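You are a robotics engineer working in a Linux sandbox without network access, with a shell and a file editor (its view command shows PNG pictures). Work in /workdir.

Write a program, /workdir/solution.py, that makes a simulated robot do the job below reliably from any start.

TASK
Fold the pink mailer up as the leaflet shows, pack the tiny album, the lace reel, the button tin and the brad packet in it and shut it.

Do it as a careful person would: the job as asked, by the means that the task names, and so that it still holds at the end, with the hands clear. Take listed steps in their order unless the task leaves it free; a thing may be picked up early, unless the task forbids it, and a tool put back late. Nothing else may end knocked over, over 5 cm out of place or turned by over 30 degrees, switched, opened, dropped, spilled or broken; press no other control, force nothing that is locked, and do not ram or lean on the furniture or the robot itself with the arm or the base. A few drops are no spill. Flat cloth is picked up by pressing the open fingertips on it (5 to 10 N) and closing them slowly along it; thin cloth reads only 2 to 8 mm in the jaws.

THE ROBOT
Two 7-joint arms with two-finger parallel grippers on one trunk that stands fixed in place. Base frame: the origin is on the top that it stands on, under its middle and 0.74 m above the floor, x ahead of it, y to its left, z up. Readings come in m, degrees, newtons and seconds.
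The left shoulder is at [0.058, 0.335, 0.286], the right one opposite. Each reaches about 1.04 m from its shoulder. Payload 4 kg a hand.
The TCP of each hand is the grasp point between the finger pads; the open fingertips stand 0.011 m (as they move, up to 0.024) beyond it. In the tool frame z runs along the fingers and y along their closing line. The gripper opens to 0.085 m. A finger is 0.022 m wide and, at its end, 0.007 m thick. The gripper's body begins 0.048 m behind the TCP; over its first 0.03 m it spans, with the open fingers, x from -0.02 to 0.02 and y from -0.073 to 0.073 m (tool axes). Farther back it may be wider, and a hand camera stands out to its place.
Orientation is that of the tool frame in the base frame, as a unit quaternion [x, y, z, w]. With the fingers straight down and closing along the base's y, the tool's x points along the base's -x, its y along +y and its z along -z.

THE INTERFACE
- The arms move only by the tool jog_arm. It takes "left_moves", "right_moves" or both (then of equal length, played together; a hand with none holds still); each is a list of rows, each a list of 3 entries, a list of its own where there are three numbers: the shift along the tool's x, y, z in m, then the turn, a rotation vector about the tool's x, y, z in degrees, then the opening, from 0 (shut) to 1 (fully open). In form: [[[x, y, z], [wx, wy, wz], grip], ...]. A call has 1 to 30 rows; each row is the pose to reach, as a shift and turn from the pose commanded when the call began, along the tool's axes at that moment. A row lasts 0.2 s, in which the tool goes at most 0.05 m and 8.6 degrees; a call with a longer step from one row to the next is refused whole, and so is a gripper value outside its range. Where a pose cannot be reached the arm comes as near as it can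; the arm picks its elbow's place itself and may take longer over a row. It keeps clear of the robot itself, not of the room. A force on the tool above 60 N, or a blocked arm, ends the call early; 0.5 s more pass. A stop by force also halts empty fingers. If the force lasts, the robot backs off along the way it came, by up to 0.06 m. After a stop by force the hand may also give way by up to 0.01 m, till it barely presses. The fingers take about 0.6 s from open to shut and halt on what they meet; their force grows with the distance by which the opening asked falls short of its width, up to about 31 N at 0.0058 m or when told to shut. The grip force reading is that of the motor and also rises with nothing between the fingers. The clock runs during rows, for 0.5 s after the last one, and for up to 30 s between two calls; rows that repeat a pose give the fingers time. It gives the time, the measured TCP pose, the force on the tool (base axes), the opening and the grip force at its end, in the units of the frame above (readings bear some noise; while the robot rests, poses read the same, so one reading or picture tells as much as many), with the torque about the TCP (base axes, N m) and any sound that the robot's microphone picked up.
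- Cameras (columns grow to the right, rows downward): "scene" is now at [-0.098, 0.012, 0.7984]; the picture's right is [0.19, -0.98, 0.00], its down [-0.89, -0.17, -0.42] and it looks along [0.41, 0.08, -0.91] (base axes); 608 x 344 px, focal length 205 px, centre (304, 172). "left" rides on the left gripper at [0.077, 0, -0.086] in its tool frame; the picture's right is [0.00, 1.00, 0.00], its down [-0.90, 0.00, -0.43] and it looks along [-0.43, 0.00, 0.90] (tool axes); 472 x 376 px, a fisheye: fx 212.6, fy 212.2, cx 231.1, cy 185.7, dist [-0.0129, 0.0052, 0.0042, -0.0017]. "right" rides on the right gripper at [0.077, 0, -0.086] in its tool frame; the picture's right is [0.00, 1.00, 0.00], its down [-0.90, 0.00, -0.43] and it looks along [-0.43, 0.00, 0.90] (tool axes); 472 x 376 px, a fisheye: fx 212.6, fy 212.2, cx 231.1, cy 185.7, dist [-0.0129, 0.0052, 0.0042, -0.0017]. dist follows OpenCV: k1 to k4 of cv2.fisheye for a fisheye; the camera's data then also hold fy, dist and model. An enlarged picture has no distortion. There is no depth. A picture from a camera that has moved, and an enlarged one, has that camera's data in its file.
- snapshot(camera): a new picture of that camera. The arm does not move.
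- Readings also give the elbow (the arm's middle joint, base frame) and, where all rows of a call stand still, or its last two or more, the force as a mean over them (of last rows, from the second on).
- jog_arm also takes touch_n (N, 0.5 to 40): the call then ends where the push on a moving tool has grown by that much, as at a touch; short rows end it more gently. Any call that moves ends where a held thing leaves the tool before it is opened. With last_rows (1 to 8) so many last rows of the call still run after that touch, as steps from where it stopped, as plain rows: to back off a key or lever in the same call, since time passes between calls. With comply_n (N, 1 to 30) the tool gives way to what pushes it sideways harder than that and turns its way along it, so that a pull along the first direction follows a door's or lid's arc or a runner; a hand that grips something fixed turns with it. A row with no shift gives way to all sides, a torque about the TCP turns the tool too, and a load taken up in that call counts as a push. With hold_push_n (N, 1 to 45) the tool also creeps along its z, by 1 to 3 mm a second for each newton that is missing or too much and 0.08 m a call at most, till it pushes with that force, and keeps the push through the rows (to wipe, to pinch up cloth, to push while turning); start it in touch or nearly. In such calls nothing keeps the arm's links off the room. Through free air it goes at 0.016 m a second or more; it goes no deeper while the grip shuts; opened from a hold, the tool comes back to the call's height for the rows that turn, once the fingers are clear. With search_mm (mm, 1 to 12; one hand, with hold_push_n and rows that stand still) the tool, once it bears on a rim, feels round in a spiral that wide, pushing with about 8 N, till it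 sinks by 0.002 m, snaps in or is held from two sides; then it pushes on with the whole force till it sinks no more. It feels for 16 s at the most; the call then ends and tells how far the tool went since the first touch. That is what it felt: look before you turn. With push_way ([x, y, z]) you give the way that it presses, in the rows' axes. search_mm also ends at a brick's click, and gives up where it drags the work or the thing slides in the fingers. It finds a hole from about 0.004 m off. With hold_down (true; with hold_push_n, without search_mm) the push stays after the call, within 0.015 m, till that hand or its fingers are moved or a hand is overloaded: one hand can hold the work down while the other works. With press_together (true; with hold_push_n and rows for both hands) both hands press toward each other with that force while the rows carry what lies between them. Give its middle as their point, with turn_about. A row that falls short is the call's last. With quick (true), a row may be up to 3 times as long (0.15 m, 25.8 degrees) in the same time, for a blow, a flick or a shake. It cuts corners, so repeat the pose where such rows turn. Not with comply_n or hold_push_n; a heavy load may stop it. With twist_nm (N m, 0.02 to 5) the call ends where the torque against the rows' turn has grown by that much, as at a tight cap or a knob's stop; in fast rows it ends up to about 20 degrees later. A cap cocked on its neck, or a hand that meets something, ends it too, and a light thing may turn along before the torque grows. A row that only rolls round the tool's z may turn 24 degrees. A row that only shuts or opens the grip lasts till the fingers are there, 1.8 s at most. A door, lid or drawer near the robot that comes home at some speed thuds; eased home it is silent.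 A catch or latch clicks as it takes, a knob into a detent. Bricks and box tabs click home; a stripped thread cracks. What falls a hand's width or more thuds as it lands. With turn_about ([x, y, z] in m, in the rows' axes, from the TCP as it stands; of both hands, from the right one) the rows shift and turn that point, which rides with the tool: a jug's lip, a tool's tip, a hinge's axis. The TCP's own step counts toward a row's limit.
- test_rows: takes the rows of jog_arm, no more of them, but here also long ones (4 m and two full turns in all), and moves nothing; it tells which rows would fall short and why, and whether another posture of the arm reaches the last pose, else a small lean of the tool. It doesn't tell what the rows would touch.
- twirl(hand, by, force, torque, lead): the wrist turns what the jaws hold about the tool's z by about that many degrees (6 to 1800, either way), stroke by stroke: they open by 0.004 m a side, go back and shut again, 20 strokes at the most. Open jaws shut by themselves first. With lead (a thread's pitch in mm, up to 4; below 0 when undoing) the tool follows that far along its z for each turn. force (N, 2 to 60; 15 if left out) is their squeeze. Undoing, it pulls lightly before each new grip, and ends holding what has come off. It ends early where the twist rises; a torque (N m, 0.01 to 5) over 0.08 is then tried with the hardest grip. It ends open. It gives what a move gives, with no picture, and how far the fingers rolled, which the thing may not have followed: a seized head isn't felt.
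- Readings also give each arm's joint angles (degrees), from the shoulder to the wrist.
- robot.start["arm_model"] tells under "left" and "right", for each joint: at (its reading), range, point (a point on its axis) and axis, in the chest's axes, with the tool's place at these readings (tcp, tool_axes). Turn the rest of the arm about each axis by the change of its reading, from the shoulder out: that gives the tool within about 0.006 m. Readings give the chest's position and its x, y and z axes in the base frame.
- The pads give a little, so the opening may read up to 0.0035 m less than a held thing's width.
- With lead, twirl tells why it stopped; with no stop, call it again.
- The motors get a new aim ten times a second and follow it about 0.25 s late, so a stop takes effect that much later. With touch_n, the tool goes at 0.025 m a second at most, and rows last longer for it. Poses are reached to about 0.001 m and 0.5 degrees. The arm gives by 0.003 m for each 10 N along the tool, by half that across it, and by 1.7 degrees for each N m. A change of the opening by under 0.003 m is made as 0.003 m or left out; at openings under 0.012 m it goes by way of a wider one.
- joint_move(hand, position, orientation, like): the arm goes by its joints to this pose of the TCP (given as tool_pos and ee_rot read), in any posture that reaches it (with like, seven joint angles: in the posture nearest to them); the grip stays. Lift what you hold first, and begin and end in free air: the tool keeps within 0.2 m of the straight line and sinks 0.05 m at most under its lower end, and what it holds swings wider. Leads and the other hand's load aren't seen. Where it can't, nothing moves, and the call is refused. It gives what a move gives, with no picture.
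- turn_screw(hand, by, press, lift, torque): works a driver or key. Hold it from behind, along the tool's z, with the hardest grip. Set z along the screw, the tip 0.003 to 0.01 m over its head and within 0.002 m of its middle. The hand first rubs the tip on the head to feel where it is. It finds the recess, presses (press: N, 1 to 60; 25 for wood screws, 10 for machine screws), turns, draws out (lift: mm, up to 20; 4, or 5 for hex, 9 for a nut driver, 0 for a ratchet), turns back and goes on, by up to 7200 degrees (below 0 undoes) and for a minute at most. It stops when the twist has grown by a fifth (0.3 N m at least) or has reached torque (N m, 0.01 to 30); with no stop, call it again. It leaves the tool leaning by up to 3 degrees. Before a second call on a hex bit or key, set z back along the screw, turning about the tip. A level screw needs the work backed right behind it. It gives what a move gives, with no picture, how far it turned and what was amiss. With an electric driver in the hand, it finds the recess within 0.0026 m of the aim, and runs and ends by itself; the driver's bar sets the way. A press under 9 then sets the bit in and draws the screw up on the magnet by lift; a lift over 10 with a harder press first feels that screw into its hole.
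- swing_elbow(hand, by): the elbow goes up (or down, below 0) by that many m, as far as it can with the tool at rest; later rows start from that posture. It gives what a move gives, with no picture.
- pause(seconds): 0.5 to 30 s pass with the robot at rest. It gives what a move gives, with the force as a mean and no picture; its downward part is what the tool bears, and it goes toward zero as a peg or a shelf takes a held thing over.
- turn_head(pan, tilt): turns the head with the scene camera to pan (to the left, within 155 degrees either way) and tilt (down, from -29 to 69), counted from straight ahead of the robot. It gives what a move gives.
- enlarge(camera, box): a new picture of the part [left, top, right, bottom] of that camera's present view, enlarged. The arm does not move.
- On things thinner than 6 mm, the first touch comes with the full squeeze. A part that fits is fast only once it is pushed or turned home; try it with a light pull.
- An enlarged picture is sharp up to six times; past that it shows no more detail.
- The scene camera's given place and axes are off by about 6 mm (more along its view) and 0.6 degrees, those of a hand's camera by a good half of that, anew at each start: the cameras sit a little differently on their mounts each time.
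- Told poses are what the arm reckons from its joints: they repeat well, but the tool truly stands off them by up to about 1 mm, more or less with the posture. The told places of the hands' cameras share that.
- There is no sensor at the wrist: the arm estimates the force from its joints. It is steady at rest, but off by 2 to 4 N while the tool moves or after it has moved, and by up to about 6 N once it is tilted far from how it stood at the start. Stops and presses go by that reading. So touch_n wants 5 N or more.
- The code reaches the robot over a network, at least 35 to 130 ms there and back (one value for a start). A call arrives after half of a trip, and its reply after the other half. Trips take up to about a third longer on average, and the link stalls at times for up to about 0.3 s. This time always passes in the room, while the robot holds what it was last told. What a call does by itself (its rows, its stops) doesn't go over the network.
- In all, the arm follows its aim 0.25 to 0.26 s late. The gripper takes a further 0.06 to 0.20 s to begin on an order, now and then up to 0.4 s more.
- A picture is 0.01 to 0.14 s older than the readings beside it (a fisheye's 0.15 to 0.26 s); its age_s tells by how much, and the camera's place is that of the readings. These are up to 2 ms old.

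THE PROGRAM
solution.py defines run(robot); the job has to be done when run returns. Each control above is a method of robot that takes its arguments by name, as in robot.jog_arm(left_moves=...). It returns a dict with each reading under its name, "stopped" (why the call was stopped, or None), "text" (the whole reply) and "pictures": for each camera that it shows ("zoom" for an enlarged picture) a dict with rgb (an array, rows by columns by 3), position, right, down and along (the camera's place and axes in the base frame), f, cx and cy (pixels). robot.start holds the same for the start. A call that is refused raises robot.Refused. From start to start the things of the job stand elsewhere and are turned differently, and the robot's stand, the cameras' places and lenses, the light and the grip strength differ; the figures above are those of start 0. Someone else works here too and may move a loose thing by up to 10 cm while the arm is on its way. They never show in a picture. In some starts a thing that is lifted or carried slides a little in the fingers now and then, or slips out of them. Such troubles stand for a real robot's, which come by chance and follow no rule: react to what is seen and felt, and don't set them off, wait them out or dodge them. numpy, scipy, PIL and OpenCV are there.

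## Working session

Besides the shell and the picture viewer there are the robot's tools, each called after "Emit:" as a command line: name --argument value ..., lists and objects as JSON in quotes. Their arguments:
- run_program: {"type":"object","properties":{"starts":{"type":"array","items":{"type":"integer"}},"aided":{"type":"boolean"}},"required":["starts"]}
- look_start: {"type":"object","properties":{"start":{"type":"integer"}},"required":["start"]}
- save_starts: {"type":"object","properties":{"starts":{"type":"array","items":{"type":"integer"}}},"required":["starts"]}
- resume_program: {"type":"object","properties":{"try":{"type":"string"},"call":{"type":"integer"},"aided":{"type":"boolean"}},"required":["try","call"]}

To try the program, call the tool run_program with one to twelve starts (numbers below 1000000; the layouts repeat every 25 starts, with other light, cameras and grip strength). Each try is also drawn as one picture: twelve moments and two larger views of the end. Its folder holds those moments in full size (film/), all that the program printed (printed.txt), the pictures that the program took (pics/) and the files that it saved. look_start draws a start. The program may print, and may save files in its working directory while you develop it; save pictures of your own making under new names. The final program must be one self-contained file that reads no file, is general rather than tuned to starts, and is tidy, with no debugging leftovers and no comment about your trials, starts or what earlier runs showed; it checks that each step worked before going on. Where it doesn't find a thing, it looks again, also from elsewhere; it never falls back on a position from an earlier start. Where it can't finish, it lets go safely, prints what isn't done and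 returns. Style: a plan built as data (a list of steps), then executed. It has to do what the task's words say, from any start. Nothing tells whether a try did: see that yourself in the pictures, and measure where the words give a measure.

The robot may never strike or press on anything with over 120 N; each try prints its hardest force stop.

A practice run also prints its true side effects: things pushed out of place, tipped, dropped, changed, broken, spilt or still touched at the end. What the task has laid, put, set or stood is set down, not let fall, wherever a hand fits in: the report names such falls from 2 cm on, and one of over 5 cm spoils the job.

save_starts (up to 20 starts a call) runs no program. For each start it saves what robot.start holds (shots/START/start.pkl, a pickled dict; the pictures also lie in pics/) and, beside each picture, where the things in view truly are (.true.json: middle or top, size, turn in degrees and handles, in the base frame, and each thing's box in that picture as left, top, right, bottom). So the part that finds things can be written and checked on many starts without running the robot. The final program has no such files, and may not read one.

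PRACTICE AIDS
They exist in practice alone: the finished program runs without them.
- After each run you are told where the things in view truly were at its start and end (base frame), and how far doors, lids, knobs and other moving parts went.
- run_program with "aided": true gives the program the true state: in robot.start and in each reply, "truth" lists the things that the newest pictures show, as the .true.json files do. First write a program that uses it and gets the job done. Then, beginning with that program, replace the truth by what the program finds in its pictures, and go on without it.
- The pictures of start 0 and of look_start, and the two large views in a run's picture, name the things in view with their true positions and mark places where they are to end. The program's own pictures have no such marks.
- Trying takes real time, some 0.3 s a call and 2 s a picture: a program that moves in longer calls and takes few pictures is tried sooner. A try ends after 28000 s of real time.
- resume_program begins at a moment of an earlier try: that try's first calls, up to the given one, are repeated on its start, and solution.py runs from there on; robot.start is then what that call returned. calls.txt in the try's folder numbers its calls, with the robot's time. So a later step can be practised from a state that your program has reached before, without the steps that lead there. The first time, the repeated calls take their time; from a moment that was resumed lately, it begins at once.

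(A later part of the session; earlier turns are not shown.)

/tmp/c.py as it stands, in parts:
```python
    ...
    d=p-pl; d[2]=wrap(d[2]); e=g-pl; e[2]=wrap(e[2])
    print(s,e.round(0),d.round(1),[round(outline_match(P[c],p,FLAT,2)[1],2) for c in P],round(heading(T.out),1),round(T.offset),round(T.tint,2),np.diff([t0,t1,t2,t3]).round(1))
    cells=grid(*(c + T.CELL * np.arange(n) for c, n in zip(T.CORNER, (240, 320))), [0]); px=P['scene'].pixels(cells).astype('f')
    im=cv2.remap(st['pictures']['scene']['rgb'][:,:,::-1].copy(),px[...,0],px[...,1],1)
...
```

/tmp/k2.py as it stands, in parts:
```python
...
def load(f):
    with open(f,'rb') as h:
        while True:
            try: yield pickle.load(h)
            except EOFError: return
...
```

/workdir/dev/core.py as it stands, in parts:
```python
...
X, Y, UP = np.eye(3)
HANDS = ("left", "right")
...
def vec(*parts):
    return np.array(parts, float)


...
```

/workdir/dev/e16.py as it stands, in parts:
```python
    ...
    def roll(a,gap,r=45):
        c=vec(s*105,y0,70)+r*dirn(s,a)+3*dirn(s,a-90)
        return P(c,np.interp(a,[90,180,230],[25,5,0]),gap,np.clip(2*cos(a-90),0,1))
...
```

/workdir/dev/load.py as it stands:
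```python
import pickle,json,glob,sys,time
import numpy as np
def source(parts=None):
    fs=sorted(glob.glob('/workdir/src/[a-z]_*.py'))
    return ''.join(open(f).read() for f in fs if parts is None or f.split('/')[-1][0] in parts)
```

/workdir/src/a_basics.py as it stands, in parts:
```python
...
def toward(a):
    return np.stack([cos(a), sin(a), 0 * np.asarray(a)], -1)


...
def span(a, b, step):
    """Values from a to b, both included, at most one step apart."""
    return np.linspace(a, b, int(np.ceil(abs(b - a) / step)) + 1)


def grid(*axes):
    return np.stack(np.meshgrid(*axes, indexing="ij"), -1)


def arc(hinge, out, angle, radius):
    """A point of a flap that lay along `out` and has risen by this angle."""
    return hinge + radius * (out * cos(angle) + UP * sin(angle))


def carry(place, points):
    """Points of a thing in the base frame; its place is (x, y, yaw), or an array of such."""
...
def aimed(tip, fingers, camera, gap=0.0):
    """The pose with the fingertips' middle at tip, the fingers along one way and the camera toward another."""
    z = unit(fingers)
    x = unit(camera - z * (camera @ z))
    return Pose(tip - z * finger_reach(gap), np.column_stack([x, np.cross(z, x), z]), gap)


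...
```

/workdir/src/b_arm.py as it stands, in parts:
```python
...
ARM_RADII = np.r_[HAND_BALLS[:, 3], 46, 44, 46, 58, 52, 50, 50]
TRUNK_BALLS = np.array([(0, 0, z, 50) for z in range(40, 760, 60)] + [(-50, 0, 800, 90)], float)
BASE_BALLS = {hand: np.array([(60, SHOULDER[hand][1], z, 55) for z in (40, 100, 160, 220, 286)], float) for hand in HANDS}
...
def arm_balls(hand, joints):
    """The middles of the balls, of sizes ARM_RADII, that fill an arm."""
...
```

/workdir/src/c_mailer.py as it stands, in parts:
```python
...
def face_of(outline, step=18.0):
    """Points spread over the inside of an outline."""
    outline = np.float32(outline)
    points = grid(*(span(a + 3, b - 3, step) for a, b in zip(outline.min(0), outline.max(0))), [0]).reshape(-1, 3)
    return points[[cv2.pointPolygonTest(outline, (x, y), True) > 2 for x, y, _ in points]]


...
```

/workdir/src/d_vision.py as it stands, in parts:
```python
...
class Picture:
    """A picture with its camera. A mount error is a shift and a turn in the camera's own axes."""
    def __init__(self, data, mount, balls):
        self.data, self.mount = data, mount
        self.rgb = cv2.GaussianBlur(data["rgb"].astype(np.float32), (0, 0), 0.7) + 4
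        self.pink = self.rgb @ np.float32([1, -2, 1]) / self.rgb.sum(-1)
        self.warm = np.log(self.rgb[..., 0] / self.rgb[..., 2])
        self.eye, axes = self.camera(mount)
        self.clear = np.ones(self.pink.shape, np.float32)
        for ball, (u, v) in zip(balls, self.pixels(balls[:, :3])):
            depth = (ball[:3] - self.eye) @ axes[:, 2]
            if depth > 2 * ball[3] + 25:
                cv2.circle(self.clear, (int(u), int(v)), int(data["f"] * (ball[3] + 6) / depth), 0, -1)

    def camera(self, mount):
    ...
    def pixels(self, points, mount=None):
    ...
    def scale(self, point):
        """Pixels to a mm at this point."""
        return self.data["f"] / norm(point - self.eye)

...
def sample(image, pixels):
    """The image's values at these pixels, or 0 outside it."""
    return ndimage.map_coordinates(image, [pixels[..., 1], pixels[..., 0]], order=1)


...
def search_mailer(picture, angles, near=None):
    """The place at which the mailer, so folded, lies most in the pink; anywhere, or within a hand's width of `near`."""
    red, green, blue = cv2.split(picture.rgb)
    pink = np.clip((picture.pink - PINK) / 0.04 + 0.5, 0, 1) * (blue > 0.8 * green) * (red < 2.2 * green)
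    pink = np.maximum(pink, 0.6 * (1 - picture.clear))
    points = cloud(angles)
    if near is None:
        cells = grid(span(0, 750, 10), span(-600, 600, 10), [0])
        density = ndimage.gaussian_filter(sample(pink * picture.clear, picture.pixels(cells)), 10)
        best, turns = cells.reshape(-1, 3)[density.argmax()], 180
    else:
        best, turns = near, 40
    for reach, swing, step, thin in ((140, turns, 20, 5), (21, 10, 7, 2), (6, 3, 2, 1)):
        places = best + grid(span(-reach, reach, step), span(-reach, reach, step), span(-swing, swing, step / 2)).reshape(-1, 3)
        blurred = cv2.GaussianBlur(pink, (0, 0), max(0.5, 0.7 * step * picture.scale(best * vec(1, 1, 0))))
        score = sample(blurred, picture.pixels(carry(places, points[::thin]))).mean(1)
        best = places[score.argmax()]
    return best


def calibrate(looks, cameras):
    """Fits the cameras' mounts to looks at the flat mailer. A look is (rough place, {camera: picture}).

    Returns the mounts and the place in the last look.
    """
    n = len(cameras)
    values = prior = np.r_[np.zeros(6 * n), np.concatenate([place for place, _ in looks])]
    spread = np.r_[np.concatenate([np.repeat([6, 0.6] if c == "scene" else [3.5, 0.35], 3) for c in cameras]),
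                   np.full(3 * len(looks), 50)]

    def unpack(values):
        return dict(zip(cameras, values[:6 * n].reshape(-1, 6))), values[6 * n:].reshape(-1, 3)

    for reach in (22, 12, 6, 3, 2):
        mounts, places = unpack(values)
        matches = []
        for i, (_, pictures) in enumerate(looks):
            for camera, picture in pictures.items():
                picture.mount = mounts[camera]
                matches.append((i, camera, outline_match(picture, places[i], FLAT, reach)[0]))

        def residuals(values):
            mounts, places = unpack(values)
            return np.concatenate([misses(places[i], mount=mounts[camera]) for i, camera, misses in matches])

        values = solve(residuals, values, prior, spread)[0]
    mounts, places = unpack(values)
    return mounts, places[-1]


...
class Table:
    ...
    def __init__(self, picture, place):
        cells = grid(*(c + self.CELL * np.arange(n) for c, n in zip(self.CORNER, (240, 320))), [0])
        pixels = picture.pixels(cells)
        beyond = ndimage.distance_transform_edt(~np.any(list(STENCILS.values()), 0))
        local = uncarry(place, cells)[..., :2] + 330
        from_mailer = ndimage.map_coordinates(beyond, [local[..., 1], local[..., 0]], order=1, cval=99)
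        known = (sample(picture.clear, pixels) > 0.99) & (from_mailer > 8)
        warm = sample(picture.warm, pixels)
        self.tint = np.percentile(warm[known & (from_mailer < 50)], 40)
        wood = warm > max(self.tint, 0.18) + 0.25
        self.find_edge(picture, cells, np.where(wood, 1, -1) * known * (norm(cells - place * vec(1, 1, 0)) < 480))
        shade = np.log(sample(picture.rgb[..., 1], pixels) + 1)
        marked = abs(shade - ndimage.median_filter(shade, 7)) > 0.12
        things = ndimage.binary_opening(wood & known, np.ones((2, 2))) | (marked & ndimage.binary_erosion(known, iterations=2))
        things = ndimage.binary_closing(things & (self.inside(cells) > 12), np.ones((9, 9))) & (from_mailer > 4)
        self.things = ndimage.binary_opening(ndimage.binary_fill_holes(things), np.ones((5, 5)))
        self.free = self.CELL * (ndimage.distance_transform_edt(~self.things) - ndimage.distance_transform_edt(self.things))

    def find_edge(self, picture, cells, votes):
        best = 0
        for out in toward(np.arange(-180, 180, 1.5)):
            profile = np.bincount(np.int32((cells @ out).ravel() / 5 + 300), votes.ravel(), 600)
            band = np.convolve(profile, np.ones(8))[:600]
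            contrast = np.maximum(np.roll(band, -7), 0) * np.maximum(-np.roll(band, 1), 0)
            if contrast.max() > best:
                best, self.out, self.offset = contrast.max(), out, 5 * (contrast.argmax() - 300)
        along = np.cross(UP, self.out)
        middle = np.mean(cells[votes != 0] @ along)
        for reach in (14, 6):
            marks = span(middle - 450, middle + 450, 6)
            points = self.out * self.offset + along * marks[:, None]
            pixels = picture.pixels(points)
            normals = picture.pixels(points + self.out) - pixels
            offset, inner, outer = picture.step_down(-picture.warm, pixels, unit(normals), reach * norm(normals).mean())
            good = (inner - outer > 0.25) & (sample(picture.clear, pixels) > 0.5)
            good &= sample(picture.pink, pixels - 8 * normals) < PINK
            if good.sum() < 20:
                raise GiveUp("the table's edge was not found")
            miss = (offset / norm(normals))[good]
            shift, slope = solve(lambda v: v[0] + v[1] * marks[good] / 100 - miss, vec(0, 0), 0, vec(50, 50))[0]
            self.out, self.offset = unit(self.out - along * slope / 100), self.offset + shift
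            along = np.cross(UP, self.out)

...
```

```bash
cd /workdir; python3 - <<'E'
p='src/a_basics.py'; s=open(p).read()
s=s.replace('''def arc(hinge''','''def plane(xs, ys, z=0.0):
    return grid(xs, ys, [z])[:, :, 0]


def arc(hinge''')
open(p,'w').write(s)
p='src/d_vision.py'; s=open(p).read()
s=s.replace("grid(span(0, 750, 10), span(-600, 600, 10), [0])","plane(span(0, 750, 10), span(-600, 600, 10))")
s=s.replace("grid(*(c + self.CELL * np.arange(n) for c, n in zip(self.CORNER, (240, 320))), [0])","plane(*(c + self.CELL * np.arange(n) for c, n in zip(self.CORNER, (240, 320))))")
open(p,'w').write(s)
p='src/c_mailer.py'; s=open(p).read()
s=s.replace("grid(*(span(a + 3, b - 3, step) for a, b in zip(outline.min(0), outline.max(0))), [0])","plane(*(span(a + 3, b - 3, step) for a, b in zip(outline.min(0), outline.max(0))))")
open(p,'w').write(s)
p='/tmp/c.py'; s=open(p).read()
s=s.replace("grid(*(c + T.CELL * np.arange(n) for c, n in zip(T.CORNER, (240, 320))), [0])","plane(*(c + T.CELL * np.arange(n) for c, n in zip(T.CORNER, (240, 320))))")
open(p,'w').write(s)
E
python3 /tmp/c.py
```

```text
0 [-3.  0. -0.] [ 1.8 -0.2 -0.2] [np.float64(1.0), np.float64(0.68), np.float64(0.98)] 0.3 492 0.24 [0.2 0.1 0.2]
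1 [-2. -6. -1.] [ 0.4 -1.4  0. ] [np.float64(0.94), np.float64(0.99), np.float64(1.0)] 21.2 251 0.15 [0.1 0.1 0.1]
2 [ -78.  -32. -115.] [ -77.2  -43.8 -108.4] [np.float64(0.26), np.float64(0.11), np.float64(0.13)] -0.4 486 0.21 [0.1 0.1 0.1]
3 [17. 13.  0.] [-1.9  1.1 -0.1] [np.float64(1.0), np.float64(0.94), np.float64(0.98)] 0.3 537 0.24 [0.1 0.1 0.2]
4 [-124.  -24. -124.] [-126.   -18.7 -126. ] [np.float64(0.45), np.float64(0.25), np.float64(0.09)] -89.1 572 0.17 [0.1 0.1 0.1]
5 [ 5. -1.  0.] [ 3.  -1.9  0.2] [np.float64(0.97), np.float64(0.99), np.float64(1.0)] 19.8 259 0.3 [0.1 0.1 0.1]
6 [-65.  -9. 124.] [-54.  -25.7 127.7] [np.float64(0.46), np.float64(0.0), np.float64(0.28)] 0.5 443 0.0 [0.1 0.1 0.1]
7 [-1. -5. -0.] [ 0.1 -2.7  0. ] [np.float64(0.97), np.float64(0.71), np.float64(0.99)] 0.2 441 0.26 [0.1 0.1 0.1]
8 [-110.  -26. -119.] [-110.8  -20.1 -118.8] [np.float64(0.31), np.float64(0.24), np.float64(0.21)] -88.6 595 0.23 [0.1 0.1 0.1]
9 [ 5. -8. -0.] [ 1.5 -2.7 -0.1] [np.float64(1.0), np.float64(0.94), np.float64(1.0)] 0.4 439 0.19 [0.1 0.1 0.1]
10 [-24. -68. 127.] [-22.8 -55.1 127.3] [np.float64(0.33), np.float64(0.44), np.float64(0.17)] 0.7 441 0.19 [0.1 0.1 0.1]
11 [ -77.   44. -116.] [ -81.7   20.3 -110.6] [np.float64(0.44), np.float64(0.24), np.float64(0.22)] -45.7 371 0.12 [0.1 0.1 0.1]
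12 [17. -6.  0.] [ 1.7 -0.7  0.5] [np.float64(1.0), np.float64(1.0), np.float64(0.96)] 0.6 489 0.35 [0.1 0.1 0.1]
13 [-131.   34.  141.] [-142.    47.4  137.7] [np.float64(0.33), np.float64(0.26), np.float64(0.2)] -2.0 453 0.29 [0.1 0.1 0.1]
14 [ -80.   10. -115.] [ -95.5   -2.  -111. ] [np.float64(0.4), np.float64(0.25), np.float64(0.23)] -46.8 356 0.21 [0.1 0.1 0.1]
15 [-155.   39.  139.] [-142.2   52.6  136.5] [np.float64(0.37), np.float64(0.29), np.float64(0.11)] -0.7 531 0.27 [0.1 0.1 0.1]
16 [-150.   72.  150.] [-149.6   55.2  150.6] [np.float64(0.27), np.float64(0.23), np.float64(0.09)] 1.0 452 0.15 [0.1 0.1 0.1]
17 [-98.  55. 115.] [-112.5   44.1  118.3] [np.float64(0.47), np.float64(0.18), np.float64(0.2)] 1.3 420 0.27 [0.1 0.1 0.1]
18 [6. 5. 0.] [-2.9 -1.6 -0.2] [np.float64(1.0), np.float64(1.0), np.float64(0.77)] -89.8 394 0.23 [0.1 0.1 0.1]
19 [-111.  -42. -115.] [-110.1  -45.4 -113.9] [np.float64(0.51), np.float64(0.27), np.float64(0.25)] -106.4 634 0.22 [0.1 0.1 0.1]
20 [1. 4. 1.] [ 3.9  0.6 -0. ] [np.float64(1.0), np.float64(0.88), np.float64(1.0)] 0.1 546 0.2 [0.1 0.1 0.1]
21 [ 5.  4. -2.] [ 2.5 -3.1 -0.2] [np.float64(0.99), np.float64(0.99), np.float64(0.96)] 0.9 538 0.18 [0.1 0.2 0.1]
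22 [-96.  34. 121.] [-88.9  34.7 123.4] [np.float64(0.35), np.float64(0.06), np.float64(0.05)] -0.9 471 0.2 [0.1 0.1 0.2]
23 [-42. 185. -89.] [-65.2 172.3 -82.8] [np.float64(0.3), np.float64(0.08), np.float64(0.06)] -89.9 374 0.23 [0.1 0.1 0.2]Traceback (most recent call last):
  File "/tmp/c.py", line 11, in <module>
    P["scene"]=Picture(st["pictures"]["scene"],mounts["scene"],balls[balls[:,0]<330]); T=Table(P["scene"],p); t3=time.time()
                                                                                         ~~~~~^^^^^^^^^^^^^^
  File "<string>", line 532, in __init__
  File "<string>", line 559, in find_edge
GiveUp: the table's edge was not found
```

```bash
cd /workdir; python3 - <<'E'
p='src/d_vision.py'; s=open(p).read()
s=s.replace("""        best, turns = cells.reshape(-1, 3)[density.argmax()], 180
    else:
        best, turns = near, 40
    for reach, swing, step, thin in ((140, turns, 20, 5),""","""        best, wide, turns = cells.reshape(-1, 3)[density.argmax()], 240, 180
    else:
        best, wide, turns = near, 140, 40
    for reach, swing, step, thin in ((wide, turns, 20, 5),""")
s=s.replace("0.6 * (1 - picture.clear)","0.5 * (1 - picture.clear)")
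s=s.replace("""            band = np.convolve(profile, np.ones(8))[:600]
            contrast = np.maximum(np.roll(band, -7), 0) * np.maximum(-np.roll(band, 1), 0)
""","""            before = np.cumsum(profile) - profile
            contrast = np.maximum(profile.sum() - before, 0) * np.maximum(-before, 0)
""")
open(p,'w').write(s)
E
sed -i 's/\[round(outline_match(P\[c\],p,FLAT,2)\[1\],2) for c in P\]/np.round([outline_match(P[c],p,FLAT,2)[1] for c in P],2)/' /tmp/c.py; python3 /tmp/c.py
```

```text
0 [-3.  0. -0.] [ 1.8 -0.2 -0.2] [1.   0.68 0.98] 17.4 316 0.24 [0.5 0.1 0.1]
1 [-2. -6. -1.] [ 0.4 -1.4  0. ] [0.94 0.99 1.  ] 20.7 252 0.15 [0.2 0.1 0.1]
2 [ -78.  -34. -115.] [ -74.4  -46.5 -108. ] [0.25 0.12 0.09] -0.6 491 0.21 [0.2 0.1 0.1]
3 [13.  5. -1.] [-1.9  1.  -0.1] [1.   0.94 0.98] 0.3 537 0.24 [0.2 0.1 0.1]
4 [-89.  88. 120.] [-101.3   82.3  120.8] [0.35 0.27 0.13] 0.7 427 0.17 [0.4 0.1 0.1]
5 [ 3. -1.  0.] [ 3.  -1.9  0.2] [0.97 0.99 1.  ] 19.8 259 0.3 [0.2 0.1 0.1]
6 [4. 3. 0.] [ 2.6 -3.  -0.3] [0.96 0.37 0.99] 0.5 441 0.0 [0.2 0.1 0.1]
7 [ 1. 10.  2.] [ 0.1 -2.8  0. ] [0.97 0.72 0.99] 0.2 441 0.26 [0.4 0.1 0.1]
8 [-77.  93. 117.] [-89.   86.6 120.2] [0.37 0.25 0.22] 0.1 469 0.24 [0.2 0.1 0.1]
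9 [ 5. -8. -0.] [ 1.5 -2.7 -0.1] [1.   0.94 1.  ] 0.4 439 0.19 [0.2 0.1 0.1]
10 [-18. -75. 125.] [-23.1 -55.8 127.3] [0.32 0.44 0.19] 0.8 440 0.19 [0.2 0.1 0.1]
11 [  8. 101. 118.] [ 12.   98.  116.8] [0.35 0.29 0.21] -18.0 267 0.12 [0.3 0.1 0.1]
12 [17. -6.  0.] [ 1.7 -0.7  0.5] [1.   1.   0.96] 0.6 489 0.35 [0.2 0.1 0.2]
13 [ -69.  -60. -116.] [ -71.6  -61.2 -112.1] [0.33 0.25 0.28] -0.7 467 0.29 [0.2 0.1 0.2]Traceback (most recent call last):
  File "/tmp/c.py", line 11, in <module>
    P["scene"]=Picture(st["pictures"]["scene"],mounts["scene"],balls[balls[:,0]<330]); T=Table(P["scene"],p); t3=time.time()
                                                                                         ~~~~~^^^^^^^^^^^^^^
  File "<string>", line 532, in __init__
  File "<string>", line 559, in find_edge
GiveUp: the table's edge was not found
```

```bash
cd /workdir; cat > /tmp/d.py <<'E'
exec(open('dev/load.py').read()); exec(source('abcd'))
o=[]
for s in (13,14,1):
    st=pickle.load(open(f'shots/{s}/start.pkl','rb'))
    balls=np.concatenate([np.c_[arm_balls(h,np.array(st[h+'_joint angles'])),ARM_RADII] for h in HANDS]+[TRUNK_BALLS]+list(BASE_BALLS.values()))
    P=Picture(st['pictures']['scene'],np.zeros(6),balls)
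    im=st['pictures']['scene']['rgb'][:,:,::-1].copy(); im[P.clear<.5,0]=255
    o.append(im)
print({k:len(v) for k,v in FACES.items()})
cv2.imwrite('pics/s.png',np.hstack(o))
E
python3 /tmp/d.py
```

```text
{'floor': 117, 'front wall': 64, 'back wall': 65, 'lid': 96, 'tuck': 51, 'left front ear': 19, 'left back ear': 19, 'left outer wall': 45, 'left wall top': 16, 'left inner wall': 34, 'left wing': 20, 'right front ear': 19, 'right back ear': 19, 'right outer wall': 45, 'right wall top': 16, 'right inner wall': 34, 'right wing': 20}
```

View /workdir/pics/s.png

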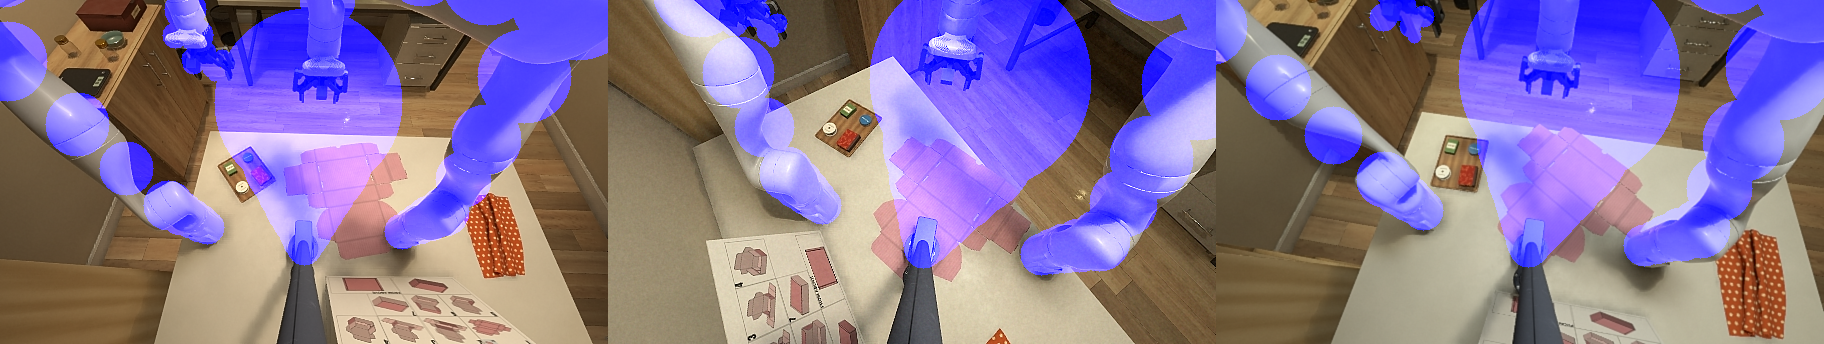

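```bash
cd /workdir; ls runs/074*/ runs/074*/film | head -30; python3 -c "
import cv2,glob
f=sorted(glob.glob('runs/074*/film/*'))
im=cv2.imread(f[-1]); print(im.shape); cv2.imwrite('pics/s.png',im)"
```

```text
runs/074_start13/:
calls.txt
film
film.png
moves.pkl
pics
printed.txt
solution.py

runs/074_start13/film:
00_479s.png
01_479s.png
02_505s.png
03_505s.png
04_505s.png
05_505s.png
06_513s.png
07_513s.png
08_513s.png
09_513s.png
10_537s.png
11_537s.png
(400, 640, 3)
```

View /workdir/pics/s.png

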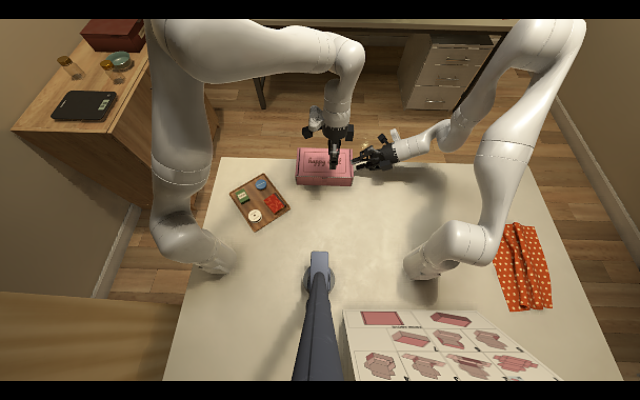

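```bash
cd /workdir; python3 - <<'E'
p='src/b_arm.py'; s=open(p).read()
s=s.replace("TRUNK_BALLS = np.array([(0, 0, z, 50) for z in range(40, 760, 60)] + [(-50, 0, 800, 90)], float)",
"TRUNK_BALLS = np.array([(10 - z / 5, 0, z, 48) for z in range(40, 760, 60)] + [(-120, 0, 820, 90)], float)")
open(p,'w').write(s)
p='src/d_vision.py'; s=open(p).read()
s=s.replace("""        for ball, (u, v) in zip(balls, self.pixels(balls[:, :3])):
            depth = (ball[:3] - self.eye) @ axes[:, 2]
            if depth > 2 * ball[3] + 25:
                cv2.circle(self.clear, (int(u), int(v)), int(data["f"] * (ball[3] + 6) / depth), 0, -1)
""","""        for middle, radius in zip(balls[:, :3], balls[:, 3]):
            if (middle - self.eye) @ axes[:, 2] > 2 * radius + 25:
                ring = toward(np.arange(0, 360, 30)) @ aimed(middle, middle - self.eye, axes[:, 0]).R.T
                cv2.fillConvexPoly(self.clear, np.int32(self.pixels(middle + ring * (radius + 8))), 0)
""")
open(p,'w').write(s)
E
python3 /tmp/c.py
```

```text
0 [-4.  0. -0.] [ 1.8 -0.2 -0.2] [0.93 0.68 0.95] -0.1 495 0.24 [0.4 0.1 0.2]
1 [-4. -6.  0.] [-0.7 -1.8  0. ] [1.  0.7 1. ] -0.1 442 0.15 [0.2 0.1 0.1]
2 [ 4. -6.  0.] [ 0.9 -3.3  0.1] [1.   0.28 0.99] 0.1 493 0.18 [0.2 0.1 0.1]
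3 [13.  5. -1.] [-1.9  1.4 -0.1] [1.   0.8  0.98] 0.1 539 0.24 [0.2 0.2 0.1]
4 [-15.   0.  -0.] [-3.   1.4  0.4] [0.96 0.75 0.99] 0.1 439 0.17 [0.4 0.1 0.2]
5 [ 3. -1.  0.] [ 2.5 -2.2  0.2] [1.   0.81 0.97] 0.2 444 0.3 [0.2 0.1 0.1]
6 [-5. -7. -3.] [ 3.7 -3.  -0.4] [0.98 0.46 1.  ] 0.4 446 0.01 [0.2 0.1 0.1]
7 [-1. -5. -0.] [ 0.1 -3.   0. ] [0.98 0.63 0.99] 0.2 442 0.24 [0.4 0.1 0.1]
8 [-98.  60. 109.] [-93.6  45.5 106. ] [0.41 0.24 0.28] -0.2 492 0.26 [0.2 0.1 0.1]
9 [  4. -10.  -0.] [ 1.1 -2.8 -0.1] [1.   0.78 1.  ] -0.1 442 0.19 [0.2 0.1 0.1]
10 [-44. -93. 119.] [ -43.6 -102.4  119.9] [0.23 0.18 0.07] -1.4 453 0.14 [0.2 0.1 0.1]
11 [-21.  92. 116.] [-30.   87.2 112.3] [0.32 0.45 0.31] -46.6 347 0.13 [0.3 0.1 0.1]
12 [17. -6.  0.] [ 1.6 -0.4  0.5] [0.99 0.9  0.96] 0.2 492 0.35 [0.2 0.1 0.1]
13 [-1.  0. -0.] [ 0.1 -5.   0.4] [1.  0.8 1. ] -0.1 493 0.28 [0.2 0.2 0.1]
14 [6. 7. 1.] [-2.7  3.   0.2] [1.   0.77 0.99] -45.0 336 0.22 [0.4 0.1 0.1]
15 [-8. -2.  1.] [0.3 1.5 0.1] [0.98 0.98 0.99] 0.3 542 0.25 [0.2 0.1 0.1]
16 [-12.   9.   1.] [-0.9 -0.   0.7] [1.   0.95 0.99] 0.4 439 0.15 [0.2 0.1 0.2]
17 [-7. -7. -1.] [-2.1 -0.5 -0. ] [1.   0.69 1.  ] 0.0 439 0.28 [0.2 0.1 0.1]
18 [8. 3. 0.] [-2.8 -1.4 -0.2] [1.   1.   0.77] -90.1 393 0.22 [0.4 0.1 0.1]
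19 [ -9. -13.  -0.] [-3.2 -1.8 -0.2] [0.98 0.71 1.  ] -0.1 440 0.22 [0.2 0.1 0.2]
20 [3. 1. 1.] [ 3.6  0.2 -0. ] [1.   0.77 1.  ] 0.1 546 0.2 [0.2 0.1 0.1]
21 [ 6. -8. -1.] [ 2.2 -3.1 -0.2] [0.98 0.86 0.96] 0.4 543 0.17 [0.4 0.1 0.1]
22 [6. 3. 0.] [-1.1  2.  -0.3] [1.   0.17 1.  ] 0.1 441 0.18 [0.2 0.1 0.1]
23 [-176.  212. -135.] [-180.2  215.9 -131.4] [0.22 0.   0.  ] -90.5 387 0.24 [0.2 0.1 0.1]
24 [ 5. -1. -1.] [ 0.4 -2.5 -0.1] [0.98 0.88 0.32] -0.0 444 0.1 [0.2 0.1 0.2]
```

```bash
cd /workdir; python3 - <<'E'
p='src/d_vision.py'; s=open(p).read()
a=s.index("    if near is None:\n        cells"); b=s.index("def calibrate(")
s=s[:a]+'''
    def best_near(place, reach, swing, step, thin):
        places = place + grid(span(-reach, reach, step), span(-reach, reach, step), span(-swing, swing, step / 2)).reshape(-1, 3)
        blurred = cv2.GaussianBlur(pink, (0, 0), max(0.5, 0.4 * step * picture.scale(place * vec(1, 1, 0))))
        score = sample(blurred, picture.pixels(carry(places, points[::thin]))).mean(1)
        return score.max(), places[score.argmax()]

    def home_in(place, reach):
        for search in ((reach, 30, 20, 4), (21, 10, 7, 2), (6, 3, 2, 1)):
            score, place = best_near(place, *search)
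        return score, place

    if near is not None:
        return home_in(near, 140)[1]
    cells = plane(span(0, 750, 10), span(-600, 600, 10))
    density = ndimage.gaussian_filter(sample(pink * picture.clear, picture.pixels(cells)), 10)
    middle = cells.reshape(-1, 3)[density.argmax()]
    return max((home_in(middle + UP * yaw, 220) for yaw in range(0, 360, 60)), key=lambda found: found[0])[1]


'''+s[b:]
open(p,'w').write(s)
E
python3 /tmp/c.py | awk 'NR==9||NR==11||NR==12||NR==24||NR==1'
```

```text
0 [-4. -1. -0.] [ 1.8 -0.2 -0.2] [0.93 0.68 0.95] -0.1 495 0.24 [0.5 0.2 0.2]
8 [-15.  -3.  -2.] [-0.6 -3.3  0.4] [0.97 0.71 1.  ] 0.5 491 0.24 [0.4 0.1 0.1]
10 [ 7. -9. -1.] [ 0.1  1.  -0. ] [1.   0.9  0.99] 0.2 443 0.15 [0.4 0.1 0.1]
11 [ -1. -12.  -0.] [ 1.5 -3.  -0.1] [1.   0.91 0.98] -45.0 344 0.12 [0.4 0.1 0.1]
23 [-211.   97.   -1.] [-220.9  102.3   -2. ] [0.26 0.   0.03] -89.8 393 0.23 [0.4 0.1 0.1]
```

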